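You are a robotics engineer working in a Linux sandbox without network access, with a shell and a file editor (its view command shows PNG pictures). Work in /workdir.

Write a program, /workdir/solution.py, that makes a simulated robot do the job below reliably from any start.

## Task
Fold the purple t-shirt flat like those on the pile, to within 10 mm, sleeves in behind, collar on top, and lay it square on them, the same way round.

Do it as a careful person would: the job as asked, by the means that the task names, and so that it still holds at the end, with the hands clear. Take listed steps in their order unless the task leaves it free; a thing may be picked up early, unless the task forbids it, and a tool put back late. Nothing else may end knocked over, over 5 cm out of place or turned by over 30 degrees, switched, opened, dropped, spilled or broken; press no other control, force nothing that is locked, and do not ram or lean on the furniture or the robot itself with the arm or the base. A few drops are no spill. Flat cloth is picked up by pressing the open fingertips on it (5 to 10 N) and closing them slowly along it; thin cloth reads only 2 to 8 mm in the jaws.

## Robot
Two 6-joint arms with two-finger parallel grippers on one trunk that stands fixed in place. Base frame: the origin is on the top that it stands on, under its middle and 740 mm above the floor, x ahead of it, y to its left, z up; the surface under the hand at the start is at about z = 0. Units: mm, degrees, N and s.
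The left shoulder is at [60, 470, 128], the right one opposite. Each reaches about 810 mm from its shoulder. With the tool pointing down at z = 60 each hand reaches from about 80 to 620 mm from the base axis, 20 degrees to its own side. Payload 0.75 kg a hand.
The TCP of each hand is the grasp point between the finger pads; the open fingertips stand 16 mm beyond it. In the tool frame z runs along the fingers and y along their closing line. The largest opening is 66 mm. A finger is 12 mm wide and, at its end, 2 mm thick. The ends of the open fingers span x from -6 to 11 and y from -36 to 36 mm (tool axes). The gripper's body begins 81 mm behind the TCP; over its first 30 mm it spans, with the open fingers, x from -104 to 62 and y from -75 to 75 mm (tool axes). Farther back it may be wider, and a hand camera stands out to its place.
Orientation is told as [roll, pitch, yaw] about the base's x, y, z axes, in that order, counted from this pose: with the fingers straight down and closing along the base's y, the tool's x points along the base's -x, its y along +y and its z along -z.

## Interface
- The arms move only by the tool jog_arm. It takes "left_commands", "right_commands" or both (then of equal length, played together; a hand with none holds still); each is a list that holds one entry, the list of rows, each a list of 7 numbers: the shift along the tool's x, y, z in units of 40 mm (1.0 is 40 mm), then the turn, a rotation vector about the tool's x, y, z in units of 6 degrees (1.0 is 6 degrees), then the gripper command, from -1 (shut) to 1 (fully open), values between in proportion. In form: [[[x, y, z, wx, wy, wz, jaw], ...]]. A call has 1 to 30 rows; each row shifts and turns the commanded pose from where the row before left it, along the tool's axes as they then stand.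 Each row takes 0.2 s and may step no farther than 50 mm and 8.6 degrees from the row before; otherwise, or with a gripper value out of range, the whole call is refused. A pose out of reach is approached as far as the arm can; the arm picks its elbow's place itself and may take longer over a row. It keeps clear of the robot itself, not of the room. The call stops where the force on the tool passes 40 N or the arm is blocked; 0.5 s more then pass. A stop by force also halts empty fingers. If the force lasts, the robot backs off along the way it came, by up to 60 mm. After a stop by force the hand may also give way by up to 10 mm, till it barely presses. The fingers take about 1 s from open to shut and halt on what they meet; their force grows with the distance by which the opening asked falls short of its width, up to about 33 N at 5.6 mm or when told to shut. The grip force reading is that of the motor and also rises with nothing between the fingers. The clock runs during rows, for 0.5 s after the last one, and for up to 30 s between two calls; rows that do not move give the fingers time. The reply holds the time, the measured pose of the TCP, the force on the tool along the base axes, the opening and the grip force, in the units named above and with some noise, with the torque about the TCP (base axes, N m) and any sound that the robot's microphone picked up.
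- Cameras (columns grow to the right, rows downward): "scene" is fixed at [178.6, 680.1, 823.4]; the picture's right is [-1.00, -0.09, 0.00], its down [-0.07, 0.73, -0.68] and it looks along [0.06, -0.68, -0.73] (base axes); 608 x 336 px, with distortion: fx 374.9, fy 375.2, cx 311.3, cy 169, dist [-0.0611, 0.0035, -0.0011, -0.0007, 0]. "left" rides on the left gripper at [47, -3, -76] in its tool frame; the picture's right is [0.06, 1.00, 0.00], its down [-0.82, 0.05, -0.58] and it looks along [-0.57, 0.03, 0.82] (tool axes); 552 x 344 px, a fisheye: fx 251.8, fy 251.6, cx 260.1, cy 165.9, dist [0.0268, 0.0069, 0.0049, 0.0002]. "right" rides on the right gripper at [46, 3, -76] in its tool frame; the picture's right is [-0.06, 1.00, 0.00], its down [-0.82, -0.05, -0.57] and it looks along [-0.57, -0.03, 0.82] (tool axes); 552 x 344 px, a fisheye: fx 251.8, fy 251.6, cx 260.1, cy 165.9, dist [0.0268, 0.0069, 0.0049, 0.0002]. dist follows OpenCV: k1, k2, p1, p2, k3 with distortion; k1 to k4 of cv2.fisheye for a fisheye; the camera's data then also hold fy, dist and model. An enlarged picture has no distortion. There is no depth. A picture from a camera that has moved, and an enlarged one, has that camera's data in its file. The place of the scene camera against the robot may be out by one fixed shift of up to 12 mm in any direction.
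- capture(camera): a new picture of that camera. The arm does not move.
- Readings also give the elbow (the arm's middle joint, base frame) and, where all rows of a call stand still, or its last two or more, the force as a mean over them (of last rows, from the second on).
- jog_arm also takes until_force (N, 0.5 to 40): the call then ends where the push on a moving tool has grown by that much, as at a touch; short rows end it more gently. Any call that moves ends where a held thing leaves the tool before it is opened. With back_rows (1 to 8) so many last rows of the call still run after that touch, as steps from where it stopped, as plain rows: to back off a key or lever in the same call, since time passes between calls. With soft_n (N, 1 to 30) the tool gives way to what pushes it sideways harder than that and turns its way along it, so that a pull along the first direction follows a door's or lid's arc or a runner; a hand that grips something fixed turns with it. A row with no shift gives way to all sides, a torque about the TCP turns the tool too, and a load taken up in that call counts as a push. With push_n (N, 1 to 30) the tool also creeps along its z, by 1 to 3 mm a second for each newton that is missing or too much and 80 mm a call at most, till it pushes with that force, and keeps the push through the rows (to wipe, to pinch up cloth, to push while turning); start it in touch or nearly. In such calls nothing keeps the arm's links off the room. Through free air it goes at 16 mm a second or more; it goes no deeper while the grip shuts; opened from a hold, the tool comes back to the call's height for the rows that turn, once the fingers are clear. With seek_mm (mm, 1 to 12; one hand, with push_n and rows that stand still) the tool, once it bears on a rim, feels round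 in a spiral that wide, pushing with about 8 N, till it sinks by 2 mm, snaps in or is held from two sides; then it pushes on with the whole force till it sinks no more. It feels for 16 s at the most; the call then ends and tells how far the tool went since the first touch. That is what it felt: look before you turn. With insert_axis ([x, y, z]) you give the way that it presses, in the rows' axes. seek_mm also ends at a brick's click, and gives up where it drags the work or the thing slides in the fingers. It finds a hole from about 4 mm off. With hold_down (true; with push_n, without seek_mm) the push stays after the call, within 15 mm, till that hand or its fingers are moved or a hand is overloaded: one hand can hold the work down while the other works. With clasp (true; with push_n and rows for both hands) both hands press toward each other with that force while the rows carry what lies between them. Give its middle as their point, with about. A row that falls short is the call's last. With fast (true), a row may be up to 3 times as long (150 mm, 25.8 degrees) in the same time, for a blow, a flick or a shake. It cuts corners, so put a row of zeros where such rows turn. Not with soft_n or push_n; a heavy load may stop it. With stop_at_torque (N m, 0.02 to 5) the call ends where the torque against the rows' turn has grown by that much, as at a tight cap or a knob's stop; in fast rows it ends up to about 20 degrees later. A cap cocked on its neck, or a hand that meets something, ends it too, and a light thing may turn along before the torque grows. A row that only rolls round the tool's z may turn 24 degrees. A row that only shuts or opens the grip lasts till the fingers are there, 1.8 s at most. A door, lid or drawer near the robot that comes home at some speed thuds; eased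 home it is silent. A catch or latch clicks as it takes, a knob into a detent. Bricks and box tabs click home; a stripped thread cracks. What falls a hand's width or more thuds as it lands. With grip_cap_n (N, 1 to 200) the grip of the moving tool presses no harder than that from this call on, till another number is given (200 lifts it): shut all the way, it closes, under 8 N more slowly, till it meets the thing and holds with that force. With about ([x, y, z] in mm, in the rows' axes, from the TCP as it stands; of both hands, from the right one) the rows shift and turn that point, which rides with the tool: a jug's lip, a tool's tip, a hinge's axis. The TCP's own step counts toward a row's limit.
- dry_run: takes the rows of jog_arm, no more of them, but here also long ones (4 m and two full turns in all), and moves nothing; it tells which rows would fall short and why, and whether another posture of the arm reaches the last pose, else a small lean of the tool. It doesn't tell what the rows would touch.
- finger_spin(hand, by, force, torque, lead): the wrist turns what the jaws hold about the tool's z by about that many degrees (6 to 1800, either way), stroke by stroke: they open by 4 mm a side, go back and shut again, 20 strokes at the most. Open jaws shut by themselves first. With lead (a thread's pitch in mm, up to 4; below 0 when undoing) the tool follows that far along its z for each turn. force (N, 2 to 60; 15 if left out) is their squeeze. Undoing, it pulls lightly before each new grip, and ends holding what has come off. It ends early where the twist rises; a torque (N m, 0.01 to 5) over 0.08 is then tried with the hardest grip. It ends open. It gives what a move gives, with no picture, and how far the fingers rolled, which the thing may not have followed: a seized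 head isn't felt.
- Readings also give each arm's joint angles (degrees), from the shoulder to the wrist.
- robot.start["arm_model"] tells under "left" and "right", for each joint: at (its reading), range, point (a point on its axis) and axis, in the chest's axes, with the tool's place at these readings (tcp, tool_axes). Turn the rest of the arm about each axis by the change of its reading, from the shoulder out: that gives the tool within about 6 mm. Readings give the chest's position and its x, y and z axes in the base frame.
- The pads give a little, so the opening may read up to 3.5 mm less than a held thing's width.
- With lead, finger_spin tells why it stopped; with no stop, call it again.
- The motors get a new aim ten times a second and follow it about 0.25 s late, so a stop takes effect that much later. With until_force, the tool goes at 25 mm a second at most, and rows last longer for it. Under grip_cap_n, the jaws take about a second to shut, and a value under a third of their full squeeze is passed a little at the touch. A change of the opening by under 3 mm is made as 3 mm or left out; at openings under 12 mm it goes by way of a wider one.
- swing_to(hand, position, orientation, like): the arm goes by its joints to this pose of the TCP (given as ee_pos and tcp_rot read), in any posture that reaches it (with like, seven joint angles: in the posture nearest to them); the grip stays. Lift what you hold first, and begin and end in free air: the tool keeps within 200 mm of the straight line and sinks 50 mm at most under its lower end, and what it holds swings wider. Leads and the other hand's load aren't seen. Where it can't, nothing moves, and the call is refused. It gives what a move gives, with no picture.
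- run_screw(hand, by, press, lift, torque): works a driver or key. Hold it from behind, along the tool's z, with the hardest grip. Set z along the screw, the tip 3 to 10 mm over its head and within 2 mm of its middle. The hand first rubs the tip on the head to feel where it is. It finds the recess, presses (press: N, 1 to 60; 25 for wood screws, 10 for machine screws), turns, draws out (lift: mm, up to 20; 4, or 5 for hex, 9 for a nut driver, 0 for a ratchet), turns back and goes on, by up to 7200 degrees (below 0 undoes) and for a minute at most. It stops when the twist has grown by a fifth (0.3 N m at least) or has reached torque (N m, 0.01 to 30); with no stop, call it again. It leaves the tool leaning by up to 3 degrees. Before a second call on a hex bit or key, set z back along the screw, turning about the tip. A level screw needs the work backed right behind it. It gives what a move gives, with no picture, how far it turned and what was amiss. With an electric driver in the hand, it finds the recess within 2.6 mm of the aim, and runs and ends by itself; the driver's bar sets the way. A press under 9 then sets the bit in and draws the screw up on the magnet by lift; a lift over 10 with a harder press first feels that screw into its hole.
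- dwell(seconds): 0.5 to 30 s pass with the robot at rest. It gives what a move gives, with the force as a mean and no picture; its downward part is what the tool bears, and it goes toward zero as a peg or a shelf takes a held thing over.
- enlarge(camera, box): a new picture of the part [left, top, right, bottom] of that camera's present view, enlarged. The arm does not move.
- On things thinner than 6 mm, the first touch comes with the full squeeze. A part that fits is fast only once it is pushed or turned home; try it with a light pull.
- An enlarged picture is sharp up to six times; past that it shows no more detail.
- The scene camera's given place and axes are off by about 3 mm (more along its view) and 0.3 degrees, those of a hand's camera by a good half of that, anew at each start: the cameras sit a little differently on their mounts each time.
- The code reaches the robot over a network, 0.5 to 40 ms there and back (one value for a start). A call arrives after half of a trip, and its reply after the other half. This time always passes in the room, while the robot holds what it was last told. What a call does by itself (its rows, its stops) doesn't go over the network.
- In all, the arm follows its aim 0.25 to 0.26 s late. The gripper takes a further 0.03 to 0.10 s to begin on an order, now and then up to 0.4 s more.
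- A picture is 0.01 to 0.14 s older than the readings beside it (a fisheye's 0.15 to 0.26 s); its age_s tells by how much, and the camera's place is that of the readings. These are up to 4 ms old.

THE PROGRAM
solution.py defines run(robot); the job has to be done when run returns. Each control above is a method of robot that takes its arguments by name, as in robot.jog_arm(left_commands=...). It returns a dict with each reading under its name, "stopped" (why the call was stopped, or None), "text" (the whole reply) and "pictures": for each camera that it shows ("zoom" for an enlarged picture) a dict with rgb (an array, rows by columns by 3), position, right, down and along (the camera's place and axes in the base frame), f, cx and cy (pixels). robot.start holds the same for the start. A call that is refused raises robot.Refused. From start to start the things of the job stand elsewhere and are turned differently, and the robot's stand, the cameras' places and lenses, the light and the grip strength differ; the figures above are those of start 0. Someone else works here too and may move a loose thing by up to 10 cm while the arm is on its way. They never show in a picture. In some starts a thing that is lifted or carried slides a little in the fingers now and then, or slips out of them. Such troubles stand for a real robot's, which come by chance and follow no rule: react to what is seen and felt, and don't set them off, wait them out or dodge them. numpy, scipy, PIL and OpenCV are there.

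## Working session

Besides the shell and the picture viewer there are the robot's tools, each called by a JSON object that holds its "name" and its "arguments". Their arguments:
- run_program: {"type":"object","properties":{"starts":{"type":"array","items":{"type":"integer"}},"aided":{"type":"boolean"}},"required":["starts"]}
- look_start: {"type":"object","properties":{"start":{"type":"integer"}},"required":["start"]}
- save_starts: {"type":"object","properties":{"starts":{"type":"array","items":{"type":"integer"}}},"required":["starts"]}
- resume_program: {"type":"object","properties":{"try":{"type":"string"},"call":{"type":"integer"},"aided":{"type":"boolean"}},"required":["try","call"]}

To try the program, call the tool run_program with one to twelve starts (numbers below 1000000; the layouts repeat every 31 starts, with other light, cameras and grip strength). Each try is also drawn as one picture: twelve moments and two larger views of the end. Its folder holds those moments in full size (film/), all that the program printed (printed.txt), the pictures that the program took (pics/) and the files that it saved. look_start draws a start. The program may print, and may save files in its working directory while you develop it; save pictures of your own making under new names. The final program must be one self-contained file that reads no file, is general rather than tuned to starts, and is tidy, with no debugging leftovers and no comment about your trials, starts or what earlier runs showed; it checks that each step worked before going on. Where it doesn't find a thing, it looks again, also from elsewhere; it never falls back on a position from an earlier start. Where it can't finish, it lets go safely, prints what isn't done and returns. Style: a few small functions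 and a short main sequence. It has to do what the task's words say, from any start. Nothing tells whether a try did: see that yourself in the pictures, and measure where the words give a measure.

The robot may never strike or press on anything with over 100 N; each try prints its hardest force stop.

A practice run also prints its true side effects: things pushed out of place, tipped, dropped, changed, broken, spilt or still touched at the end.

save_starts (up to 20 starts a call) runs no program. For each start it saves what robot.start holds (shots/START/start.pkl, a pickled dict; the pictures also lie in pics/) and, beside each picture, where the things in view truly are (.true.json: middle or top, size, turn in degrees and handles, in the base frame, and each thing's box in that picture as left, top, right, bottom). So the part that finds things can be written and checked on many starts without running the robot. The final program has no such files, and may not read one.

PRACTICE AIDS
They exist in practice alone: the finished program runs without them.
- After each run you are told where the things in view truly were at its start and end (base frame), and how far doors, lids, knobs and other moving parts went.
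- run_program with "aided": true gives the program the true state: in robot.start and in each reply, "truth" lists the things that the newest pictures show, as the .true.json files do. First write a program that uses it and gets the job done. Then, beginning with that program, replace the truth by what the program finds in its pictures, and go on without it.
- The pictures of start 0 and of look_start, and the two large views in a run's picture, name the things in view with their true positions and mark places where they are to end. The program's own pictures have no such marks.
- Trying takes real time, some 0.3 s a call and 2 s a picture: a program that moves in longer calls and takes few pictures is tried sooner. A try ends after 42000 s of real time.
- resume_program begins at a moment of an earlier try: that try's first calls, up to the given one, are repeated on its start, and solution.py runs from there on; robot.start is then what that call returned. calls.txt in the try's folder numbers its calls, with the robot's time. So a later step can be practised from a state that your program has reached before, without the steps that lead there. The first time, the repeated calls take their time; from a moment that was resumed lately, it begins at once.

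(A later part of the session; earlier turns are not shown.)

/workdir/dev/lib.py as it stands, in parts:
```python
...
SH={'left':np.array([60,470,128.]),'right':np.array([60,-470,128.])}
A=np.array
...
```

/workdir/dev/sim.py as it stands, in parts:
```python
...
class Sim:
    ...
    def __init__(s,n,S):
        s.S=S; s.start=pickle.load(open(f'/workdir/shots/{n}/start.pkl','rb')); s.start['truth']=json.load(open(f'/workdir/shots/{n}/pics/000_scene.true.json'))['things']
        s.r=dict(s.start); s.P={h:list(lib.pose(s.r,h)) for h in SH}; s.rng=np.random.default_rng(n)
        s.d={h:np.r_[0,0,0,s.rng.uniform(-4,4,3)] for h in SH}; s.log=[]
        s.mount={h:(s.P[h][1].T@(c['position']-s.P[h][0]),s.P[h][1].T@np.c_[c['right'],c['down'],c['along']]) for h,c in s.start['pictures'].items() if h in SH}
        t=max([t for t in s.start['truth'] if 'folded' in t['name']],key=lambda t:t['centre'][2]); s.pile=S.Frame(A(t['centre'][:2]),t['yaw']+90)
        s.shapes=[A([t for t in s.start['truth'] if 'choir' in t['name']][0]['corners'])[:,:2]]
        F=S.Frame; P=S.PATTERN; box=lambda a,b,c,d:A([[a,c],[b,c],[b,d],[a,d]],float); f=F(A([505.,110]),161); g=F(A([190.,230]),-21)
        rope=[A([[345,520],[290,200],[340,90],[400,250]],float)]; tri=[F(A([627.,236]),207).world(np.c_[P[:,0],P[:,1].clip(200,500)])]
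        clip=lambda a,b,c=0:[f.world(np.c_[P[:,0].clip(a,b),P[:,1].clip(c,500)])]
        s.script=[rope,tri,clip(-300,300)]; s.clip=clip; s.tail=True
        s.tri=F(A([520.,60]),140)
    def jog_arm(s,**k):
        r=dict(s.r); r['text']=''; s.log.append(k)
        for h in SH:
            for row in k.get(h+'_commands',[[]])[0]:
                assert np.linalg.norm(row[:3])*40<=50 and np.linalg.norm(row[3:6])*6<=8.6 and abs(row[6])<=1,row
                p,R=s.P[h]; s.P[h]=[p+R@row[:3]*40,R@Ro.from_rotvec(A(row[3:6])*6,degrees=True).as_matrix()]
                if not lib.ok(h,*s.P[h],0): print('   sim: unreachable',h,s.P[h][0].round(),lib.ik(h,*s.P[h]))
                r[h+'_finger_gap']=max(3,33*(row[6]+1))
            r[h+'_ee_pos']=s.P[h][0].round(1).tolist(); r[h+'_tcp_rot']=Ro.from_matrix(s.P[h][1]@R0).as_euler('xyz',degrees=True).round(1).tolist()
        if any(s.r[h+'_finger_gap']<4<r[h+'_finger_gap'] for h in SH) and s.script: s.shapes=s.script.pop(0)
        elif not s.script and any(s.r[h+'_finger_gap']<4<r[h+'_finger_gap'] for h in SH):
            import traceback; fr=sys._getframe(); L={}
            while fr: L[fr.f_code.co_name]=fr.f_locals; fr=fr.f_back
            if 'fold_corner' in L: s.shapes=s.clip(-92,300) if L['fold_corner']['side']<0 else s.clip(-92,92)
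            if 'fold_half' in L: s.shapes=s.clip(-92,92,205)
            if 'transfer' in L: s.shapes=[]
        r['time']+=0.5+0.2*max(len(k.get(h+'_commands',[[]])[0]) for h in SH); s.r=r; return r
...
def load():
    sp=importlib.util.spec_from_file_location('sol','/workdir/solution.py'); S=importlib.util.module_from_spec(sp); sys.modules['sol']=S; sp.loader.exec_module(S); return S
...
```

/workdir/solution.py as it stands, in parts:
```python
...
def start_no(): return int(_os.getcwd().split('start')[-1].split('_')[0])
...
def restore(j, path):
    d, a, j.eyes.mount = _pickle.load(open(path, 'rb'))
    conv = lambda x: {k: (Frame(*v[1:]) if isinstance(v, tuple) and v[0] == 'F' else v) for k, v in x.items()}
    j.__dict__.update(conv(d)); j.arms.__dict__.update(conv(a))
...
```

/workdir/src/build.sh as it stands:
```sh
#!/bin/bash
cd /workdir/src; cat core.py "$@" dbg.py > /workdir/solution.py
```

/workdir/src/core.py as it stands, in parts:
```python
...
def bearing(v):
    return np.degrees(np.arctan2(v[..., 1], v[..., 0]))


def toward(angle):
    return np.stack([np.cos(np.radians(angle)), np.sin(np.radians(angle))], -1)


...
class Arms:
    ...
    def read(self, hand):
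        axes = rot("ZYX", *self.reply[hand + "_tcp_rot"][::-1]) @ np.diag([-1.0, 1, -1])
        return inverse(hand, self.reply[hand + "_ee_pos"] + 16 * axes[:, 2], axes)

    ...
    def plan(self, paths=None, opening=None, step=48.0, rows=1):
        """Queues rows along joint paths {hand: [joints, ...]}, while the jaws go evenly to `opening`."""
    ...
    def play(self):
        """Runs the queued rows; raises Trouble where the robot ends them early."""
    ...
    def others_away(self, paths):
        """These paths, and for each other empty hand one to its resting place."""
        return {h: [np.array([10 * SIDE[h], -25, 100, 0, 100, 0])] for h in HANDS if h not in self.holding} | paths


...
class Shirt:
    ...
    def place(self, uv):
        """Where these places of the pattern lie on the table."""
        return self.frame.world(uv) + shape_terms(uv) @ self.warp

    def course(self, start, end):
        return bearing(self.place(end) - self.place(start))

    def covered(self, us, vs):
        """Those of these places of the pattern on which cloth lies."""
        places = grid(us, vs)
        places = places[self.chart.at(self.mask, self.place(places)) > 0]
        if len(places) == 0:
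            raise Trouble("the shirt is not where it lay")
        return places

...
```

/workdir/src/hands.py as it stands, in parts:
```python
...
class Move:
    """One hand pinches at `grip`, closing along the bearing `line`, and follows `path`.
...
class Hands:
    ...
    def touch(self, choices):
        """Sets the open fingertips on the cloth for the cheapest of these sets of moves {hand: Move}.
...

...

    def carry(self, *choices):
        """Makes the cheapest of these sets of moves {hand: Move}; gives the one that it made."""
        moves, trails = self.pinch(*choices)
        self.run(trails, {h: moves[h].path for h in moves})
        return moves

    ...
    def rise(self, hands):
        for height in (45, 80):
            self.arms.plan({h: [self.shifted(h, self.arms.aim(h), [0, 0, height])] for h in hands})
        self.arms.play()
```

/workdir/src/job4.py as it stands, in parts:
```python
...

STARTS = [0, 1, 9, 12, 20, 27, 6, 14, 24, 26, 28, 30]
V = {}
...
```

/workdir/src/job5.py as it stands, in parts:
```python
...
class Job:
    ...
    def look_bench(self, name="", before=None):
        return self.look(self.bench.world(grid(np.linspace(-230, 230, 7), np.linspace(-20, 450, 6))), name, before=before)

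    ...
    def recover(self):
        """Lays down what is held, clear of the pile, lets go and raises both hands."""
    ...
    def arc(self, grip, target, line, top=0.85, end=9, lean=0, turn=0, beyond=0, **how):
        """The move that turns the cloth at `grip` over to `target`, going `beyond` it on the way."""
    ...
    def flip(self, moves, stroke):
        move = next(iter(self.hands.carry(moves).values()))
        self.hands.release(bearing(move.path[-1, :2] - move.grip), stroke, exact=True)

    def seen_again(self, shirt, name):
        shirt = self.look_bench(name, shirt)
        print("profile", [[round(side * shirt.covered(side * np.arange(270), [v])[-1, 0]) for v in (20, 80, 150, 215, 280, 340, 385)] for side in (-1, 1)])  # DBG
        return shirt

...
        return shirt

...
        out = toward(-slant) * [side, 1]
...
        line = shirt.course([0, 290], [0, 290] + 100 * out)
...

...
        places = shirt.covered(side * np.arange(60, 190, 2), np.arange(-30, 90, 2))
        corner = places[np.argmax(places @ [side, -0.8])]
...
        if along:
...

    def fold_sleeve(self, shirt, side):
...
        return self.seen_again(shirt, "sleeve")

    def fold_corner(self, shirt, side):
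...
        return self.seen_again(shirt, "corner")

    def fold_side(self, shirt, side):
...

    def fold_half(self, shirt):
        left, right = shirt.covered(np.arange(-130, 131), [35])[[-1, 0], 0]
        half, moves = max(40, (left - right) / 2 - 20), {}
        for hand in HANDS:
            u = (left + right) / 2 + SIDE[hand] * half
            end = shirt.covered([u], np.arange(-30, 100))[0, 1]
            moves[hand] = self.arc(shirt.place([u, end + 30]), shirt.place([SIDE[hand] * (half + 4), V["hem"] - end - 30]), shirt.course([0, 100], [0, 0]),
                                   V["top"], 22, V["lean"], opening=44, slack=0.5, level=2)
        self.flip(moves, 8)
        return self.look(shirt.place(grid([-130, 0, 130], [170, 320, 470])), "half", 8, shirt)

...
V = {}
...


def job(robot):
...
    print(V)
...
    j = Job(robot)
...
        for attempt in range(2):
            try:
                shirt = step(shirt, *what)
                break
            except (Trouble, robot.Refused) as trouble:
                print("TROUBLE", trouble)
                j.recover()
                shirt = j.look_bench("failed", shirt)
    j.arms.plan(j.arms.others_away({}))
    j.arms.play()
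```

```bash
cd /workdir/src; cp hands.py hands_011.py; cp core.py core_011.py; cp job4.py job5.py
python - <<'E'
s=open('hands.py').read()
s=s.replace('''    def carry(self, *choices):''','''    def slide(self, hand, start, end, ease=2):
        """Presses the open fingertips on the cloth at `start` and draws it along the table to `end`."""
        move = Move(start, bearing(end - start) + 90, np.array([[*end, 40, 0]]), opening=60, anchored=False)
        pressing = self.touch([{hand: move}])[2]
        for point in (start, end):
            self.arms.plan({hand: [pressing(hand, point, ease)]}, step=15)
        self.arms.plan(rows=1)
        self.rise([hand])

    def carry(self, *choices):''')
open('hands.py','w').write(s)

s=open('job5.py').read()
a=s.index('    def fold_sleeve'); b=s.index('    def fold_half')
s=s[:a]+'''    def smooth(self, shirt):
        for u, v, way, length in V["smooth"]:
            edge = shirt.edge[shirt.tree.query(shirt.place([u, v]))[1]]
            out = toward(shirt.course([0, 0], [0, 425]) - way)
            self.hands.slide("left", edge - 15 * out, edge + (length - 15) * out)
            shirt = self.look_bench("smooth")
        return shirt

    def sleeve_move(self, shirt, side):
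        mirror, slant = V["sleeve"][side > 0]
        out = toward(-slant) * [side, 1]
        edge = shirt.edge[shirt.tree.query(shirt.place([side * 228, 292]))[1]]
        line = shirt.course([0, 290], [0, 290] + 100 * out)
        inside = [side * 228, 292] - 26 * out
        target = shirt.place([side * 2 * mirror - inside[0], inside[1]])
        return self.arc(edge - 26 * toward(line), target, line, 0.8, 12, V["lean"], 2 * side * slant, opening=40)

    def corner_move(self, shirt, side):
        places = shirt.covered(side * np.arange(60, 190, 2), np.arange(-30, 90, 2))
        corner = places[np.argmax(places @ [side, -0.8])]
        mirror, along = V["corner"][side > 0]
        if along:
            return self.arc(shirt.place(corner + [-10 * side, 28]), shirt.place([side * (2 * mirror - 147), 28]), shirt.course([0, 100], [0, 0]), 1, 9, V["lean"], opening=36)
        grip, target = shirt.place(corner + [-24 * side, 22]), shirt.place([side * (2 * mirror - 133), 24])
        return self.arc(grip, target, shirt.course([0, 20], [side * 100, 20]), 1, 9, V["lean"], opening=38)

    def fold_sleeve(self, shirt, side):
        self.flip({"left": self.sleeve_move(shirt, side)}, 5)
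        return self.seen_again(shirt, "sleeve")

    def fold_corner(self, shirt, side):
        self.flip({"left": self.corner_move(shirt, side)}, 3)
        return self.seen_again(shirt, "corner")

    def fold_side(self, shirt, side):
        self.flip({"left": self.sleeve_move(shirt, side), "right": self.corner_move(shirt, side)}, 4)
        return self.seen_again(shirt, "side")

'''+s[b:]
a=s.index('STARTS = ')
s=s[:a]+'''V = {}
RESUME = {20: "011_start20/s112", 27: "011_start27/s142", 30: "011_start30/s141"}


def job(robot):
    n = start_no()
    V.update(steps=5, su=170, slean=0, lean=28, hem=420, top=0.8, transfer="two", inset=30, tlean=0, sleeve=[(97, 0), (96, 0)])
    V.update({20: dict(smooth=[(0, 425, 0, 25)], two=True, corner=[(66, 0), (68, 0)]),
              27: dict(smooth=[(-105, 401, -20, 22), (105, 401, 20, 22)], two=True, corner=[(70, 1), (70, 1)]),
              30: dict(smooth=[(0, 425, 0, 25), (-125, 393, -20, 22), (125, 393, 20, 22)], two=False, corner=[(74, 1), (72, 1)])}[n])
    print(V)
    robot.start = dict(robot.start, pictures=_pickle.load(open(f"/workdir/shots/{n}/start.pkl", "rb"))["pictures"])
    robot.robot = type("R", (), dict(start=robot.start, **{k: staticmethod(getattr(robot.robot, k)) for k in ("jog_arm", "capture")}))()
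    j = Job(robot)
    restore(j, f"/workdir/runs/{RESUME[n]}.state")
    shirt = j.look_bench("flat")
    right = [(j.fold_side, -1)] if V["two"] else [(j.fold_sleeve, -1), (j.fold_corner, -1)]
    for step, *what in ((j.smooth,), *right, (j.fold_sleeve, 1), (j.fold_corner, 1), (j.fold_half,), (j.transfer,)):
        for attempt in range(2):
            try:
                shirt = step(shirt, *what)
                break
            except (Trouble, robot.Refused) as trouble:
                print("TROUBLE", trouble)
                j.recover()
                shirt = j.look_bench("failed", shirt)
    j.arms.plan(j.arms.others_away({}))
    j.arms.play()
'''
open('job5.py','w').write(s)
E
./build.sh hands.py job5.py; cd ..; python -c "
import solution"; head -c 600 runs/011_start20/calls.txt; sed -n 110,114p runs/011_start20/calls.txt
```

```text
1 4.8 s jog_arm
2 4.8 s capture
3 6.7 s jog_arm
4 6.7 s capture
5 8.2 s jog_arm
6 8.2 s capture
7 14.2 s jog_arm
8 14.2 s capture
9 16.5 s jog_arm
10 16.5 s capture
11 22.4 s jog_arm
12 22.4 s capture
13 24.7 s jog_arm
14 24.7 s capture
15 27.0 s jog_arm
16 27.0 s capture
17 29.2 s jog_arm
18 29.2 s capture
19 32.2 s jog_arm
20 32.2 s capture
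21 35.3 s jog_arm
22 35.3 s capture
23 40.5 s jog_arm
24 40.5 s capture
25 43.6 s jog_arm
26 43.6 s capture
27 46.7 s jog_arm
28 46.7 s capture
29 48.7 s jog_arm
30 48.7 s capture
31 55.4 s jog_arm
32 56.1 s jog_arm
33 56.1 s capture
34 58.2 s jog_arm
35 110 195.7 s capture
111 197.4 s jog_arm
112 197.4 s capture
113 204.5 s jog_arm
114 205.6 s jog_arm
```

```bash
cd /workdir/src; sed -i '/robot.robot = type/d' job5.py; ./build.sh hands.py job5.py; cd ../dev; python - <<'E'
s=open('sim.py').read()
s=s.replace("        s.tri=F(A([520.,60]),140)\n","        s.tri=F(A([520.,60]),140)\n        if os.environ.get('FLAT'): s.shapes=clip(-300,300); s.script=[]; s.d={h:np.zeros(6) for h in SH}\n")
s=s.replace("            if 'fold_half' in L:","            if 'fold_side' in L: s.shapes=s.clip(-92,300)\n            if 'fold_half' in L:")
open('sim.py','w').write(s)
E
for n in 27 30; do (FLAT=1 timeout 500 python sim.py $n > /tmp/o$n.txt 2>&1 &) ; done; sleep 100; for n in 27 30; do cat /tmp/o$n.txt | tail -5; grep -v "^#\|^lag\|snap\|^==" /tmp/m_start$n/log.txt | cut -c1-260; done
```

```text
{'left': array([0., 0., 0., 0., 0., 0.]), 'right': array([0., 0., 0., 0., 0., 0.])}
Sat Jan  2 02:13:24 2027
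{'steps': 5, 'su': 170, 'slean': 0, 'lean': 28, 'hem': 420, 'top': 0.8, 'transfer': 'two', 'inset': 30, 'tlean': 0, 'sleeve': [(97, 0), (96, 0)], 'smooth': [(-105, 401, -20, 22), (105, 401, 20, 22)], 'two': True, 'corner': [(70, 1), (70, 1)]}
shirt 4 [486.2 140.2] angle 158 shear -1 area 118292.0 neck 0.80 sh 0.58 1.00 hem 0.57 sides 0.78 1.00 all 0.71 sleeves 0.18 1.00 False
touch 5 {'left': (array([104., 192.]), 268, array([ 82., 193.,  40.,   0.]), array([-85.,  -5., 131.,  -0.,  54., -83.]))}
   sim: unreachable left [524. 461. 146.] [  -7.1    8.7   98.6   17.8   53.  -170.9]
   sim: unreachable left [536. 458. 142.] [  -7.    10.8   96.4   16.9   52.3 -178.2]
   sim: unreachable left [548. 454. 138.] [ -6.9  12.9  94.2  16.   51.7 174.5]
   sim: unreachable left [758. 419.  65.] None
   sim: unreachable left [768. 415.  69.] None
   sim: unreachable left [778. 410.  73.] None
   sim: unreachable left [788. 405.  77.] None
   sim: unreachable left [798. 399.  80.] None
   sim: unreachable left [808. 393.  83.] None
   sim: unreachable left [817. 386.  86.] None
   sim: unreachable left [826. 378.  88.] None
   sim: unreachable left [834. 370.  90.] None
   sim: unreachable left [843. 362.  92.] None
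   sim: unreachable left [850. 353.  94.] None
   sim: unreachable left [858. 344.  95.] None
   sim: unreachable left [865. 334.  96.] None
   sim: unreachable left [871. 324.  96.] None
   sim: unreachable left [877. 314.  96.] None
   sim: unreachable left [882. 303.  95.] None
   sim: unreachable left [886. 292.  94.] None
   sim: unreachable left [890. 281.  93.] None
   sim: unreachable left [894. 270.  91.] None
   sim: unreachable left [896. 258.  88.] None
   sim: unreachable left [898. 247.  85.] None
   sim: unreachable left [900. 236.  82.] None
   sim: unreachable left [900. 225.  78.] None
   sim: unreachable left [897. 218.  80.] None
   sim: unreachable left [893. 211.  82.] None
   sim: unreachable left [894. 205.  83.] None
   sim: unreachable left [894. 205.  83.] None
   sim: unreachable left [890. 201.  88.] None
   sim: unreachable left [887. 198.  94.] None
   sim: unreachable left [885. 197. 100.] None
   sim: unreachable left [884. 197. 105.] None
   sim: unreachable left [884. 199. 109.] None
   sim: unreachable left [885. 202. 112.] None
   sim: unreachable left [888. 206. 114.] None
   sim: unreachable left [891. 210. 114.] None
   sim: unreachable left [877. 211. 151.] None
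   sim: unreachable left [859. 210. 187.] None
   sim: unreachable left [870. 241. 194.] None
   sim: unreachable left [874. 274. 202.] None
   sim: unreachable left [872. 309. 209.] None
   sim: unreachable left [864. 344. 215.] None
   sim: unreachable left [848. 379. 220.] None
   sim: unreachable left [825. 412. 224.] None
   sim: unreachable left [795. 442. 227.] None
shirt 4 [520.6 143.8] angle 161 shear 3 area 137512.0 neck 1.00 sh 1.00 1.00 hem 0.98 sides 0.84 1.00 all 0.88 sleeves 0.35 0.85 False
touch 20 {'left': (array([179., 360.]), 231, array([162., 374.,  40.,   0.]), array([-38., -17., 145.,  -4.,  69.,   3.]))}
   sim: unreachable left [653. 274.  45.] None
   sim: unreachable left [653. 279.  51.] None
   sim: unreachable left [654. 283.  57.] None
   sim: unreachable left [655. 287.  63.] None
   sim: unreachable left [656. 291.  69.] None
   sim: unreachable left [657. 295.  75.] None
   sim: unreachable left [658. 299.  81.] None
   sim: unreachable left [659. 303.  87.] None
   sim: unreachable left [661. 307.  92.] None
   sim: unreachable left [663. 310.  98.] None
   sim: unreachable left [664. 313. 103.] None
   sim: unreachable left [666. 316. 109.] None
   sim: unreachable left [668. 319. 114.] None
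   sim: unreachable left [670. 322. 119.] None
   sim: unreachable left [671. 325. 125.] None
   sim: unreachable left [673. 328. 130.] None
   sim: unreachable left [687. 327. 124.] None
   sim: unreachable left [701. 326. 120.] None
   sim: unreachable left [714. 324. 115.] None
   sim: unreachable left [728. 322. 112.] None
   sim: unreachable left [742. 318. 108.] None
   sim: unreachable left [756. 314. 106.] None
   sim: unreachable left [764. 312. 105.] None
   sim: unreachable left [764. 312. 105.] None
   sim: unreachable left [770. 307. 113.] None
   sim: unreachable left [773. 304. 121.] None
   sim: unreachable left [774. 302. 128.] None
   sim: unreachable left [773. 301. 135.] None
   sim: unreachable left [769. 301. 141.] None
   sim: unreachable left [765. 303. 144.] None
   sim: unreachable left [463. 391. 378.] [-24.   24.6  29.   35.4 127.4  64.7]
   sim: unreachable left [463. 391. 378.] [-24.   24.6  29.   35.4 127.4  64.7]
   sim: unreachable left [463. 391. 378.] [-24.   24.6  29.   35.4 127.4  64.7]
shirt 4 [501.6 140.5] angle 160 shear 1 area 103016.0 neck 0.43 sh 0.00 1.00 hem 0.87 sides 0.92 1.00 all 0.68 sleeves 0.00 1.00 False
touch 112 {'left': (array([272.,  90.]), -110, array([243., 240.,  19.,   0.]), array([-48.,  -9., 143., -10.,  29., 160.])), 'right': (array([434.,  30.]), -19, array([480., 155.,  16.,   0.]), array([ 57.,  62.,  41., -11.,  27.,  -6.]))}
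   sim: unreachable left [430. 418. 143.] [-22.6   1.  110.2  30.7  66.8 174.8]
   sim: unreachable left [432. 421. 138.] [ -21.7    0.8  111.3   30.6   64.4 -176.9]
   sim: unreachable right [542. -37.  43.] None
   sim: unreachable right [536. -22.  35.] None
   sim: unreachable right [530.  -8.  27.] None
   sim: unreachable right [522.   6.  18.] None
   sim: unreachable right [515.  20.  10.] None
   sim: unreachable right [506.  34.   2.] None
   sim: unreachable right [475.  40. -27.] None
   sim: unreachable right [444.  42. -53.] None
   sim: unreachable right [443.  41. -78.] None
   sim: unreachable right [ 441.   38. -103.] None
   sim: unreachable right [ 441.   37. -101.] None
   sim: unreachable right [442.  36. -99.] None
   sim: unreachable right [442.  35. -97.] None
   sim: unreachable right [442.  34. -95.] None
   sim: unreachable right [443.  33. -93.] None
   sim: unreachable right [443.  32. -91.] None
   sim: unreachable right [443.  31. -89.] None
   sim: unreachable right [443.  30. -87.] None
   sim: unreachable right [444.  29. -86.] [ 45.5  77.6  19.2  22.8  77.7 -33.4]
   sim: unreachable right [444.  28. -84.] [ 45.5  75.9  22.3  22.9  76.3 -33.9]
   sim: unreachable right [444.  27. -82.] [ 45.4  74.5  24.8  23.   75.1 -34.2]
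   sim: unreachable right [444.  26. -80.] [ 45.3  73.3  26.9  23.1  74.1 -34.5]
   sim: unreachable right [444.  24. -78.] [ 45.2  72.2  28.8  23.2  73.2 -34.7]
   sim: unreachable right [444.  23. -76.] [ 45.2  71.2  30.5  23.2  72.4 -35. ]
   sim: unreachable right [445.  22. -75.] [ 45.1  70.2  32.1  23.3  71.7 -35.1]
   sim: unreachable left [783. 653. 268.] None
   sim: unreachable left [791. 651. 277.] None
   sim: unreachable left [799. 648. 286.] None
   sim: unreachable left [806. 645. 294.] None
   sim: unreachable left [813. 642. 303.] None
   sim: unreachable left [821. 638. 312.] None
   sim: unreachable left [828. 634. 321.] None
   sim: unreachable left [835. 630. 329.] None
   sim: unreachable left [842. 626. 338.] None
   sim: unreachable left [848. 621. 346.] None
   sim: unreachable left [855. 616. 355.] None
   sim: unreachable left [861. 610. 363.] None
   sim: unreachable left [867. 605. 371.] None
   sim: unreachable left [854. 607. 398.] None
   sim: unreachable left [841. 605. 423.] None
   sim: unreachable left [828. 600. 448.] None
   sim: unreachable left [815. 592. 471.] None
   sim: unreachable left [810. 589. 476.] None
   sim: unreachable left [806. 585. 480.] None
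   sim: unreachable left [801. 582. 485.] None
   sim: unreachable left [797. 578. 489.] None
   sim: unreachable left [793. 575. 493.] None
   sim: unreachable left [788. 571. 497.] None
   sim: unreachable left [788. 571. 497.] None
   sim: unreachable left [774. 595. 476.] None
   sim: unreachable left [757. 616. 453.] None
   sim: unreachable left [738. 635. 426.] None
   sim: unreachable right [430.  40. -82.] [ 47.1  71.6  31.   23.8  70.2 -34. ]
   sim: unreachable right [429.  44. -88.] [ 47.4  75.5  24.   23.5  73.4 -33. ]
   sim: unreachable right [428.  49. -94.] None
   sim: unreachable right [ 427.   53. -100.] None
   sim: unreachable right [429.  67. -93.] None
   sim: unreachable right [433.  88. -80.] None
   sim: unreachable right [438. 106. -77.] [ 52.2  76.   23.   19.2  56.6 -31.3]
   sim: unreachable right [445. 129. -87.] None
   sim: unreachable right [ 447.  147. -115.] None
   sim: unreachable right [ 448.  156. -149.] None
   sim: unreachable left [606. 368.  72.] None
   sim: unreachable left [621. 371.  92.] None
   sim: unreachable left [637. 371. 107.] None
   sim: unreachable left [641. 372. 111.] None
   sim: unreachable left [646. 371. 113.] None
   sim: unreachable left [647. 366. 114.] None
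   sim: unreachable left [650. 362. 115.] None
   sim: unreachable left [634. 363. 157.] None
   sim: unreachable left [618. 364. 195.] None
   sim: unreachable left [604. 362. 232.] None
   sim: unreachable right [ 456.  149. -123.] None
   sim: unreachable right [463. 141. -97.] [ 55.6  76.9  31.1   7.5  27.5 -21.8]
   sim: unreachable left [592. 363. 238.] None
   sim: unreachable left [579. 364. 242.] None
   sim: unreachable left [565. 364. 246.] None
   sim: unreachable left [550. 364. 249.] None
   sim: unreachable left [534. 364. 251.] None
   sim: unreachable left [517. 364. 252.] [-22.5  42.1  25.   29.1 127.7 -41.3]
   sim: unreachable left [445. 307. 303.] [-25.8  32.2  29.    8.7 134.9 -32.9]
   sim: unreachable left [457. 304. 310.] None
   sim: unreachable left [457. 304. 310.] None
   sim: unreachable left [457. 304. 310.] None
   sim: unreachable left [402. 294. 327.] [-27.5  25.5  35.8   0.9 136.6 -20.9]
   sim: unreachable left [402. 294. 327.] [-27.5  25.5  35.8   0.9 136.6 -20.9]
   sim: unreachable left [402. 294. 327.] [-27.5  25.5  35.8   0.9 136.6 -20.9]
shirt 4 [501.6 140.5] angle 160 shear 1 area 95748.0 neck 0.00 sh 0.00 0.92 hem 0.62 sides 0.00 0.94 all 0.33 sleeves 0.00 0.12 False
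TROUBLE the shirt is not where it lay
   sim: unreachable left [400. 294. 331.] [-27.6  25.7  34.6   0.9 137.6 -21. ]
   sim: unreachable left [399. 294. 334.] [-27.8  26.1  33.2   0.8 138.7 -21.1]
   sim: unreachable left [397. 294. 338.] [-27.9  26.5  31.6   0.8 139.8 -21.1]
   sim: unreachable left [410. 267. 347.] None
   sim: unreachable left [410. 259. 339.] None
   sim: unreachable left [410. 250. 332.] None
   sim: unreachable left [410. 241. 325.] None
   sim: unreachable left [411. 233. 318.] None
   sim: unreachable left [412. 224. 311.] None
   sim: unreachable left [414. 215. 305.] [-32.2  36.3  20.5 -11.  134.8 -81.2]
   sim: unreachable left [416. 206. 299.] [-33.   34.   26.  -10.3 129.7 -89. ]
   sim: unreachable left [453. 122. 251.] [ -40.7   37.3   29.2   -2.4  107.7 -171.5]
   sim: unreachable left [458. 114. 248.] [ -41.3   39.6   25.6   -1.2  107.9 -179.8]
   sim: unreachable left [464. 107. 245.] [-42.   43.3  19.4   0.1 109.6 171.9]
   sim: unreachable left [469. 100. 242.] None
   sim: unreachable left [475.  93. 239.] None
   sim: unreachable left [481.  86. 237.] None
   sim: unreachable left [487.  80. 234.] None
   sim: unreachable left [494.  74. 232.] None
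   sim: unreachable left [500.  68. 230.] None
   sim: unreachable left [507.  62. 228.] None
   sim: unreachable left [514.  57. 227.] None
   sim: unreachable left [520.  52. 225.] None
   sim: unreachable left [494.  74. 230.] None
   sim: unreachable left [469.  98. 237.] None
   sim: unreachable left [447. 125. 247.] None
   sim: unreachable left [428. 153. 259.] None
   sim: unreachable left [412. 183. 274.] [-47.4  42.2  19.2  26.5 133.8  82. ]
   sim: unreachable left [399. 213. 292.] [-47.3  34.2  32.4  30.7 132.7  78.4]
   sim: unreachable left [391. 242. 311.] [-47.1  29.2  39.5  37.1 133.4  77.4]
   sim: unreachable left [387. 271. 333.] [-46.8  25.2  44.7  44.6 133.8  77.8]
   sim: unreachable left [386. 297. 356.] [-46.3  21.8  48.6  52.8 133.2  79. ]
   sim: unreachable left [389. 321. 380.] [-45.6  18.9  51.6  61.  131.3  80.5]
   sim: unreachable left [389. 321. 380.] [-45.6  18.9  51.6  61.  131.3  80.5]
   sim: unreachable left [389. 321. 380.] [-45.6  18.9  51.6  61.  131.3  80.5]
   sim: unreachable left [381. 326. 366.] [-46.7  13.3  62.1  56.6 126.3  67.5]
shirt 4 [501.6 140.5] angle 160 shear 1 area 80616.0 neck 0.00 sh 0.00 0.00 hem 0.19 sides 0.00 1.00 all 0.31 sleeves 0.00 0.91 False
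touch 94 {'left': (array([241., 158.]), -110, array([243., 240.,  19.,   0.]), array([-38.,  -7., 143., -35.,  34.,  10.])), 'right': (array([456.,  66.]), -19, array([480., 155.,  16.,   0.]), array([ 57.,  62.,  41., -11.,  27.,  -6.]))}
   sim: unreachable right [555.   3.  30.] None
   sim: unreachable right [540.  36.  12.] None
   sim: unreachable right [522.  67.  -6.] None
   sim: unreachable right [490.  75. -34.] None
   sim: unreachable right [458.  79. -62.] None
   sim: unreachable right [457.  77. -86.] None
   sim: unreachable right [ 455.   73. -111.] None
   sim: unreachable left [756. 496. 106.] None
   sim: unreachable left [766. 494. 112.] None
   sim: unreachable left [776. 491. 118.] None
   sim: unreachable left [786. 488. 124.] None
   sim: unreachable left [796. 484. 130.] None
   sim: unreachable left [805. 480. 135.] None
   sim: unreachable right [ 456.   72. -108.] None
   sim: unreachable right [ 457.   70. -105.] None
   sim: unreachable right [ 458.   68. -101.] None
   sim: unreachable right [458.  67. -98.] None
   sim: unreachable right [459.  65. -95.] [ 47.8  77.7  21.6  20.9  63.1 -33.7]
   sim: unreachable right [459.  63. -92.] [ 47.7  75.5  25.6  21.2  61.2 -34.2]
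   sim: unreachable right [460.  61. -88.] [ 47.5  73.6  28.8  21.4  59.7 -34.6]
   sim: unreachable right [460.  59. -85.] [ 47.4  72.   31.6  21.7  58.4 -35. ]
   sim: unreachable right [461.  57. -82.] [ 47.3  70.4  34.1  21.9  57.2 -35.3]
   sim: unreachable left [815. 476. 141.] None
   sim: unreachable left [824. 471. 147.] None
   sim: unreachable left [809. 463. 191.] None
   sim: unreachable left [794. 447. 234.] None
   sim: unreachable left [792. 445. 232.] None
   sim: unreachable left [791. 443. 231.] None
   sim: unreachable left [790. 442. 230.] None
   sim: unreachable left [789. 440. 228.] None
   sim: unreachable left [788. 438. 227.] None
   sim: unreachable left [787. 436. 226.] None
   sim: unreachable left [787. 436. 226.] None
   sim: unreachable left [760. 456. 194.] None
   sim: unreachable right [ 439.   77. -109.] [ 52.   75.   29.1  13.1  56.4 -29. ]
   sim: unreachable right [ 437.   83. -120.] None
   sim: unreachable right [ 438.   97. -113.] [ 55.   81.2  17.3   5.4  58.4 -23.8]
   sim: unreachable right [ 440.  112. -106.] [ 55.1  79.5  20.9   7.8  51.8 -24.8]
   sim: unreachable right [ 444.  125. -107.] [ 55.9  81.   19.7   6.4  46.7 -23.2]
< truncated lines 258-1144 >
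...247.  75.] None
   sim: unreachable left [595. 249.  76.] None
   sim: unreachable left [599. 251.  76.] None
   sim: unreachable left [604. 253.  76.] None
   sim: unreachable left [603. 254. 121.] None
   sim: unreachable left [605. 255. 161.] None
   sim: unreachable left [601. 255. 201.] None
   sim: unreachable left [590. 295. 221.] None
   sim: unreachable left [572. 334. 240.] None
   sim: unreachable left [548. 369. 259.] None
   sim: unreachable left [520. 401. 278.] None
   sim: unreachable left [487. 428. 297.] None
   sim: unreachable left [450. 451. 315.] [-11.1  30.6  33.8  25.9 140.2   2.4]
   sim: unreachable left [410. 467. 333.] [ -8.8  19.4  48.2  21.9 137.1  -1.1]
   sim: unreachable left [368. 478. 350.] [ -7.   10.3  57.7  19.4 136.6  -3.1]
   sim: unreachable left [325. 482. 368.] [ -6.    2.2  64.5  17.4 137.7  -5. ]
   sim: unreachable left [281. 480. 385.] [ -6.2  -5.   69.2  15.4 140.2  -7.7]
   sim: unreachable left [281. 480. 385.] [ -6.2  -5.   69.2  15.4 140.2  -7.7]
   sim: unreachable left [281. 480. 385.] [ -6.2  -5.   69.2  15.4 140.2  -7.7]
   sim: unreachable left [298. 462. 383.] [-10.2   0.3  64.7  16.4 143.4  -3.8]
   sim: unreachable left [311. 443. 381.] [-14.    5.   60.8  18.2 146.4   0.8]
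   sim: unreachable left [321. 426. 377.] [-17.6   9.   57.7  20.9 149.1   6.4]
   sim: unreachable left [328. 410. 373.] [-21.   12.5  55.5  24.6 151.2  12.8]
   sim: unreachable left [333. 396. 369.] [-24.3  15.3  54.5  29.1 152.6  20. ]
   sim: unreachable left [337. 383. 363.] [-27.4  17.4  54.5  34.1 153.2  27.6]
   sim: unreachable left [339. 372. 357.] [-30.4  19.   55.6  39.2 153.   35.1]
   sim: unreachable left [342. 363. 350.] [-33.3  20.   57.6  44.2 152.1  42.2]
   sim: unreachable left [342. 363. 350.] [-33.3  20.   57.6  44.2 152.1  42.2]
   sim: unreachable left [342. 363. 350.] [-33.3  20.   57.6  44.2 152.1  42.2]
   sim: unreachable left [362. 362. 343.] [-32.4  22.   53.   42.3 148.4  46.7]
   sim: unreachable left [384. 358. 336.] [-31.6  24.2  47.8  40.4 144.9  51.6]
   sim: unreachable left [406. 353. 330.] [-30.8  26.9  41.8  38.7 141.9  56.7]
   sim: unreachable left [429. 347. 326.] [-30.   30.4  34.4  37.1 139.6  62.4]
   sim: unreachable left [452. 339. 323.] [-29.3  35.8  23.1  36.3 139.   69.6]
   sim: unreachable left [476. 330. 321.] None
   sim: unreachable left [476. 330. 321.] None
   sim: unreachable left [476. 330. 321.] None
shirt 5 [479.8 128.2] angle 160 shear 2 area 102996.0 neck 0.57 sh 0.00 1.00 hem 0.77 sides 0.00 0.72 all 0.48 sleeves 0.00 0.82 False
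profile [[100, 102, 74, 81, 82, 77, 68], [156, 153, 154, 141, 212, 208, 130]]
touch 15 {'left': (array([509., 267.]), -22, array([454., 136.,  16.,   0.]), array([-49.,  49.,  55.,  22.,  90.,  61.]))}
   sim: unreachable left [634. 573.  -2.] None
   sim: unreachable left [644. 566.  -3.] None
   sim: unreachable left [653. 559.  -4.] None
   sim: unreachable left [663. 551.  -4.] None
   sim: unreachable left [672. 544.  -5.] None
   sim: unreachable left [681. 536.  -5.] None
   sim: unreachable left [689. 528.  -6.] None
   sim: unreachable left [698. 520.  -7.] None
   sim: unreachable left [707. 512.  -7.] None
   sim: unreachable left [715. 503.  -8.] None
   sim: unreachable left [723. 494.  -8.] None
   sim: unreachable left [731. 485.  -9.] None
   sim: unreachable left [738. 476. -10.] None
   sim: unreachable left [746. 467. -10.] None
   sim: unreachable left [753. 458. -11.] None
   sim: unreachable left [760. 448. -12.] None
   sim: unreachable left [767. 439. -12.] None
   sim: unreachable left [774. 429. -13.] None
   sim: unreachable left [780. 419. -14.] None
   sim: unreachable left [786. 409. -14.] None
   sim: unreachable left [792. 398. -15.] None
   sim: unreachable left [798. 388. -16.] None
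   sim: unreachable left [803. 377. -17.] None
   sim: unreachable left [809. 367. -17.] None
   sim: unreachable left [814. 356. -18.] None
   sim: unreachable left [819. 345. -19.] None
   sim: unreachable left [823. 334. -19.] None
   sim: unreachable left [827. 323. -20.] None
   sim: unreachable left [831. 312. -21.] None
   sim: unreachable left [835. 301. -22.] None
   sim: unreachable left [839. 289. -23.] None
   sim: unreachable left [843. 291. -23.] None
   sim: unreachable left [845. 291. -23.] None
   sim: unreachable left [847. 291. -23.] None
   sim: unreachable left [848. 291. -23.] None
   sim: unreachable left [850. 291. -23.] None
   sim: unreachable left [852. 291. -23.] None
   sim: unreachable left [853. 291. -23.] None
   sim: unreachable left [853. 291. -23.] None
   sim: unreachable left [837. 335. -20.] None
   sim: unreachable left [817. 377. -17.] None
   sim: unreachable left [793. 417. -14.] None
   sim: unreachable left [766. 455. -11.] None
   sim: unreachable left [736. 490.  -8.] None
   sim: unreachable left [703. 523.  -5.] None
   sim: unreachable left [668. 553.  -3.] None
   sim: unreachable left [554. 582.  13.] None
   sim: unreachable left [592. 557.  15.] None
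   sim: unreachable left [628. 528.  16.] None
   sim: unreachable left [661. 496.  18.] None
   sim: unreachable left [691. 462.  20.] None
   sim: unreachable left [717. 425.  22.] None
   sim: unreachable left [741. 385.  23.] None
   sim: unreachable left [760. 344.  25.] None
   sim: unreachable left [776. 301.  26.] None
   sim: unreachable left [787. 257.  28.] None
   sim: unreachable left [795. 212.  29.] None
   sim: unreachable left [799. 214.  30.] None
   sim: unreachable left [802. 215.  30.] None
   sim: unreachable left [803. 215.  30.] None
   sim: unreachable left [807. 217.  30.] None
   sim: unreachable left [806. 217.  75.] None
   sim: unreachable left [805. 217. 115.] None
   sim: unreachable left [801. 217. 154.] None
   sim: unreachable left [785. 259. 169.] None
   sim: unreachable left [764. 299. 184.] None
   sim: unreachable left [740. 337. 198.] None
   sim: unreachable left [711. 372. 212.] None
   sim: unreachable left [679. 404. 226.] None
   sim: unreachable left [644. 432. 240.] None
   sim: unreachable left [606. 456. 254.] None
   sim: unreachable left [565. 475. 267.] None
   sim: unreachable left [521. 490. 280.] None
   sim: unreachable left [477. 499. 293.] [ -1.8  29.2  37.4  15.9 129.7  42.3]
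   sim: unreachable left [274. 462. 373.] [-12.  -14.6  78.6  13.4 127.2   9.2]
   sim: unreachable left [282. 466. 384.] [-12.5 -12.4  74.6  16.7 129.   18.4]
   sim: unreachable left [290. 470. 394.] [-13.1 -10.1  70.4  20.1 130.7  27.9]
   sim: unreachable left [298. 473. 405.] [-13.8  -7.7  66.   23.8 132.4  37.5]
   sim: unreachable left [307. 475. 416.] [-14.5  -5.2  61.4  27.8 133.9  47.5]
   sim: unreachable left [315. 477. 427.] [-15.3  -2.6  56.5  32.  135.4  57.8]
   sim: unreachable left [324. 478. 438.] [-16.2   0.3  51.1  36.5 136.8  68.6]
   sim: unreachable left [324. 478. 438.] [-16.2   0.3  51.1  36.5 136.8  68.6]
   sim: unreachable left [324. 478. 438.] [-16.2   0.3  51.1  36.5 136.8  68.6]
   sim: unreachable left [339. 456. 420.] [-17.6   0.7  53.4  29.4 133.1  67.4]
   sim: unreachable left [353. 432. 400.] [-19.3   0.9  56.4  22.9 128.8  66.7]
shirt 4 [479.8 128.2] angle 160 shear 2 area 71004.0 neck 0.03 sh 0.00 0.00 hem 0.57 sides 0.00 0.00 all 0.11 sleeves 0.00 0.00 False
profile [[86, 88, 87, 85, 99, 97, 29], [93, 93, 98, 99, 101, 91, 88]]
touch 90 {'left': (array([482., 205.]), -22, array([137., 329.,  29.,   0.]), array([-41., -11., 145., -17.,  66., -99.])), 'right': (array([430.,  80.]), -22, array([ 85., 196.,  29.,   0.]), array([ 90.,  47.,  57., -11.,  44.,  29.]))}
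   sim: unreachable left [669. 520.   3.] None
   sim: unreachable left [678. 511.   3.] None
   sim: unreachable left [686. 503.   2.] None
   sim: unreachable left [694. 494.   2.] None
   sim: unreachable left [702. 485.   1.] None
   sim: unreachable left [710. 476.   1.] None
   sim: unreachable left [717. 466.  -0.] None
   sim: unreachable left [724. 457.  -1.] None
   sim: unreachable left [731. 447.  -1.] None
   sim: unreachable left [738. 437.  -2.] None
   sim: unreachable left [745. 427.  -3.] None
   sim: unreachable left [751. 417.  -3.] None
   sim: unreachable left [757. 407.  -4.] None
   sim: unreachable left [763. 397.  -4.] None
   sim: unreachable left [769. 386.  -5.] None
   sim: unreachable left [774. 375.  -6.] None
   sim: unreachable left [779. 365.  -6.] None
   sim: unreachable left [784. 354.  -7.] None
   sim: unreachable left [789. 343.  -8.] None
   sim: unreachable left [793. 331.  -8.] None
   sim: unreachable left [797. 320.  -9.] None
   sim: unreachable left [801. 309. -10.] None
   sim: unreachable left [804. 298. -11.] None
   sim: unreachable left [808. 286. -11.] None
   sim: unreachable left [811. 275. -12.] None
   sim: unreachable left [814. 263. -13.] None
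   sim: unreachable left [816. 251. -14.] None
   sim: unreachable left [818. 240. -14.] None
   sim: unreachable left [820. 228. -15.] None
   sim: unreachable left [822. 216. -16.] None
   sim: unreachable left [827. 216. -17.] None
   sim: unreachable left [829. 216. -17.] None
   sim: unreachable left [831. 216. -18.] None
   sim: unreachable left [833. 216. -18.] None
   sim: unreachable left [835. 216. -19.] None
   sim: unreachable left [837. 215. -19.] None
   sim: unreachable left [839. 215. -19.] None
   sim: unreachable left [839. 215. -19.] None
   sim: unreachable left [828. 261. -13.] None
   sim: unreachable left [814. 306.  -7.] None
   sim: unreachable left [795. 349.  -0.] None
   sim: unreachable left [772. 391.   5.] None
   sim: unreachable left [745. 430.  11.] None
   sim: unreachable left [715. 466.  17.] None
   sim: unreachable left [682. 499.  22.] None
   sim: unreachable left [363. 241.  66.] [-30.6  -3.2 140.  -82.7  12.5 176.9]
   sim: unreachable left [369. 226.  79.] [ -30.6   -3.   139.1  -96.    15.2 -176.1]
   sim: unreachable left [373. 213.  94.] [ -30.6   -2.8  138.2 -104.9   18.6 -173.6]
   sim: unreachable left [386. 157. 155.] [ -21.6   12.   126.8 -108.2   64.2  176.6]
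   sim: unreachable left [389. 154. 152.] [ -20.    17.6  122.4 -105.2   72.5  176.3]
   sim: unreachable left [393. 150. 149.] [ -19.2   23.3  117.2 -102.6   80.1  175.6]
   sim: unreachable left [399. 141. 145.] [ -20.    29.5  112.7 -104.7   86.7  174.2]
   sim: unreachable left [402. 142. 149.] [-19.4  26.7 111.3 -99.7  82.5 174.4]
   sim: unreachable left [405. 143. 156.] [-19.1  24.  109.5 -94.5  78.7 174.3]
   sim: unreachable left [408. 143. 163.] [-19.3  21.4 107.5 -89.2  75.3 173.8]
   sim: unreachable left [411. 143. 171.] [-19.8  19.  105.2 -83.6  72.2 172.9]
   sim: unreachable left [429. 147. 186.] [-19.3  16.5 104.9 -84.2  67.4 170.7]
   sim: unreachable left [450. 164. 210.] [-17.8  11.3 106.5 -84.7  59.6 171.5]
   sim: unreachable left [455. 178. 217.] [-16.7   8.4 108.4 -84.3  56.4 174.2]
   sim: unreachable left [459. 193. 224.] [-15.7   5.2 110.3 -83.8  53.  176.6]
   sim: unreachable left [461. 208. 232.] [-14.7   2.  112.2 -82.9  49.6 178.8]
   sim: unreachable left [462. 224. 241.] [ -13.9   -1.5  114.   -81.5   46.  -179.5]
   sim: unreachable left [462. 240. 251.] [ -13.2   -5.1  115.7  -79.4   42.3 -178.5]
   sim: unreachable left [460. 256. 261.] [ -12.6   -8.8  117.3  -76.4   38.5 -178.3]
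   sim: unreachable left [456. 272. 273.] [ -12.3  -12.7  118.6  -71.9   34.7 -179.4]
   sim: unreachable left [451. 288. 285.] [-12.4 -16.7 119.7 -65.3  31.  177.4]
   sim: unreachable left [444. 304. 298.] [-12.8 -20.7 120.5 -55.6  27.6 171.4]
shirt 3 [479.8 128.2] angle 160 shear 2 area 33992.0 neck 0.30 sh 0.00 0.42 hem 0.00 sides 0.00 0.00 all 0.05 sleeves 0.00 0.00 False
package Frame(origin=array([198.5, 254.1]), angle=np.float64(161.8548893697638)) [175.3 231. ]
pile Frame(origin=array([ 139.1, -200.9]), angle=np.float64(17.979569586799983)) [212.2 243.3] [ 123.7 -210.2   58.9] {'name': 'folded purple t-shirt', 'centre': [129.0, -209.0, 52.0], 'size': [189.0, 229.0, 21.0], 'yaw': -76.0, 'tilt': 0, 'foot_top_z': [42.0,
touch 126 {'left': (array([300., 295.]), 342, array([  37., -157.,   78.,   36.]), array([ -76.,   46.,   63.,  -63.,   63., -132.])), 'right': (array([256., 162.]), 342, array([  82., -296.,   78.,   36.]), array([ 32.,  -2., 144.,  39.,  86., -97.]))}
   sim: unreachable left [298. 569.  -2.] [ 26.5  -8.7 157.8 -49.9   6.8 173.7]
   sim: unreachable left [719. 582.  97.] [  14.7   38.3   75.7  -60.2   19.6 -177.2]
   sim: unreachable left [806. 460.  88.] [   6.6   63.3   31.1  -48.5   40.1 -174.5]
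   sim: unreachable left [826. 416.  89.] None
   sim: unreachable left [842. 371.  90.] None
   sim: unreachable left [854. 324.  91.] None
   sim: unreachable left [862. 277.  92.] None
   sim: unreachable left [866. 229.  93.] None
   sim: unreachable left [867. 181.  93.] None
   sim: unreachable left [863. 134.  94.] None
   sim: unreachable left [855.  86.  94.] None
   sim: unreachable left [842.  40.  94.] None
   sim: unreachable left [826.  -5.  94.] None
   sim: unreachable left [806. -49.  94.] None
   sim: unreachable left [782. -90.  94.] None
   sim: unreachable left [ 755. -130.   94.] None
   sim: unreachable left [ 723. -166.   94.] None
   sim: unreachable left [ 689. -200.   94.] None
   sim: unreachable left [ 652. -230.   94.] None
   sim: unreachable left [ 655. -231.   95.] None
   sim: unreachable left [ 658. -233.   95.] None
   sim: unreachable left [ 661. -234.   95.] None
   sim: unreachable left [ 663. -235.   95.] None
   sim: unreachable left [ 675. -240.   96.] None
   sim: unreachable left [ 673. -238.  141.] None
   sim: unreachable left [ 672. -237.  181.] None
   sim: unreachable left [ 668. -235.  221.] None
   sim: unreachable left [ 695. -196.  227.] None
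   sim: unreachable left [ 718. -154.  233.] None
   sim: unreachable left [ 737. -111.  239.] None
   sim: unreachable left [752. -66. 244.] None
   sim: unreachable left [763. -19. 249.] None
   sim: unreachable left [768.  28. 254.] None
   sim: unreachable left [769.  76. 258.] None
   sim: unreachable left [765. 123. 262.] None
   sim: unreachable left [755. 170. 266.] None
   sim: unreachable left [741. 216. 269.] None
   sim: unreachable left [722. 259. 272.] None
   sim: unreachable left [698. 301. 275.] None
   sim: unreachable left [670. 339. 277.] None
   sim: unreachable left [197. 425. 282.] [ -36.9  -44.3  116.5   13.7  102.1 -174.6]
   sim: unreachable right [ 125. -165.  228.] [  67.7  -26.9  121.7   19.    58.7 -177.1]
   sim: unreachable right [ 116. -158.  227.] [ 68.3 -26.8 122.7  22.4  56.4 173.9]
   sim: unreachable right [ 116. -158.  227.] [ 68.3 -26.8 122.7  22.4  56.4 173.9]
   sim: unreachable right [ 116. -158.  227.] [ 68.3 -26.8 122.7  22.4  56.4 173.9]
   sim: unreachable right [ 128. -161.  220.] [  66.2  -25.5  122.4   21.6   57.5 -179.8]
   sim: unreachable right [ 140. -164.  213.] [  64.2  -24.2  122.    20.9   58.7 -173.5]
END Sat Jan  2 02:14:02 2027
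```

{"name": "resume_program", "arguments": {"try": "011_start20", "call": 112, "aided": true}}

```text
start 20: the program ran to its end; ended at 357 s after 85 calls; force stops 0; side effects: none; picture: runs/012_start20/film.png
truly, at the start (base frame, mm): purple choir t-shirt middle [210.0, 163.0, 30.0], its own corners (two of the hem, then the upper outer ends) [[174.0, 170.0, 2.0], [176.0, 229.0, 2.0], [162.0, 190.0, 23.0], [244.0, 168.0, 1.0]], the middle of its top edge [235.0, 231.0, 3.0], 21% lying open; music book middle [557.0, -353.0, 24.0], turned -1.0 degrees; music book middle [558.0, -353.0, 8.0], turned -1.0 degrees; folded purple t-shirt middle [186.0, -159.0, 52.0], turned -82.0 degrees; folded purple t-shirt middle [186.0, -154.0, 31.0], turned -81.0 degrees; folded purple t-shirt middle [193.0, -159.0, 10.0], turned -83.0 degrees
truly, at the end (base frame, mm): purple choir t-shirt middle [186.0, -161.0, 75.0], its own corners (two of the hem, then the upper outer ends) [[266.0, -114.0, 73.0], [271.0, -205.0, 76.0], [253.0, -166.0, 77.0], [227.0, -173.0, 75.0]], the middle of its top edge [299.0, -151.0, 63.0], 30% lying open; music book middle [557.0, -353.0, 24.0], turned -1.0 degrees; music book middle [558.0, -353.0, 8.0], turned -1.0 degrees; folded purple t-shirt middle [186.0, -160.0, 52.0], turned -82.0 degrees; stock box middle [630.0, 550.0, 28.0], turned -95.0 degrees
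```

{"name": "resume_program", "arguments": {"try": "011_start27", "call": 142, "aided": true}}

```text
start 27: the program ran to its end; ended at 473 s after 110 calls; force stops 0; side effects: none; picture: runs/013_start27/film.png
truly, at the start (base frame, mm): purple choir t-shirt middle [181.0, 65.0, 30.0], its own corners (two of the hem, then the upper outer ends) [[151.0, 86.0, 2.0], [177.0, 139.0, 2.0], [148.0, 109.0, 23.0], [214.0, 56.0, 1.0]], the middle of its top edge [232.0, 117.0, 3.0], 21% lying open; music book middle [557.0, -503.0, 24.0], turned -1.0 degrees; music book middle [558.0, -503.0, 8.0], turned -1.0 degrees; folded purple t-shirt middle [205.0, -221.0, 52.0], turned -72.0 degrees; folded purple t-shirt middle [204.0, -221.0, 31.0], turned -71.0 degrees; folded purple t-shirt middle [212.0, -223.0, 10.0], turned -74.0 degrees; stock box middle [630.0, 400.0, 28.0], turned -95.0 degrees
truly, at the end (base frame, mm): purple choir t-shirt middle [287.0, 157.0, 11.0], its own corners (two of the hem, then the upper outer ends) [[454.0, 70.0, 36.0], [439.0, 94.0, 13.0], [235.0, 193.0, 19.0], [203.0, 159.0, 34.0]], the middle of its top edge [115.0, 206.0, 3.0], 41% lying open; music book middle [557.0, -503.0, 24.0], turned -1.0 degrees; folded purple t-shirt middle [205.0, -221.0, 52.0], turned -72.0 degrees; music book middle [558.0, -503.0, 8.0], turned -1.0 degrees; folded purple t-shirt middle [204.0, -221.0, 31.0], turned -71.0 degrees; folded purple t-shirt middle [212.0, -223.0, 10.0], turned -74.0 degrees; stock box middle [630.0, 400.0, 28.0], turned -95.0 degrees
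```

{"name": "resume_program", "arguments": {"try": "011_start30", "call": 141, "aided": true}}

```text
start 30: the program ran to its end; ended at 472 s after 113 calls; force stops 0; side effects: none; picture: runs/014_start30/film.png
truly, at the start (base frame, mm): purple choir t-shirt middle [198.0, 214.0, 30.0], its own corners (two of the hem, then the upper outer ends) [[170.0, 238.0, 2.0], [200.0, 288.0, 2.0], [169.0, 260.0, 23.0], [230.0, 201.0, 1.0]], the middle of its top edge [253.0, 261.0, 3.0], 21% lying open; music book middle [557.0, -353.0, 24.0], turned -1.0 degrees; music book middle [558.0, -353.0, 8.0], turned -1.0 degrees; folded purple t-shirt middle [129.0, -209.0, 52.0], turned -76.0 degrees; folded purple t-shirt middle [129.0, -207.0, 31.0], turned -75.0 degrees; folded purple t-shirt middle [136.0, -209.0, 10.0], turned -77.0 degrees
truly, at the end (base frame, mm): purple choir t-shirt middle [96.0, -233.0, 73.0], its own corners (two of the hem, then the upper outer ends) [[153.0, -122.0, 66.0], [200.0, -303.0, 6.0], [115.0, -221.0, 86.0], [128.0, -249.0, 72.0]], the middle of its top edge [211.0, -209.0, 64.0], 29% lying open; music book middle [557.0, -353.0, 24.0], turned -1.0 degrees; folded purple t-shirt middle [129.0, -209.0, 52.0], turned -76.0 degrees; music book middle [558.0, -353.0, 8.0], turned -1.0 degrees; folded purple t-shirt middle [129.0, -207.0, 31.0], turned -75.0 degrees; stock box middle [630.0, 550.0, 28.0], turned -95.0 degrees; folded purple t-shirt middle [136.0, -209.0, 10.0], turned -77.0 degrees
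```

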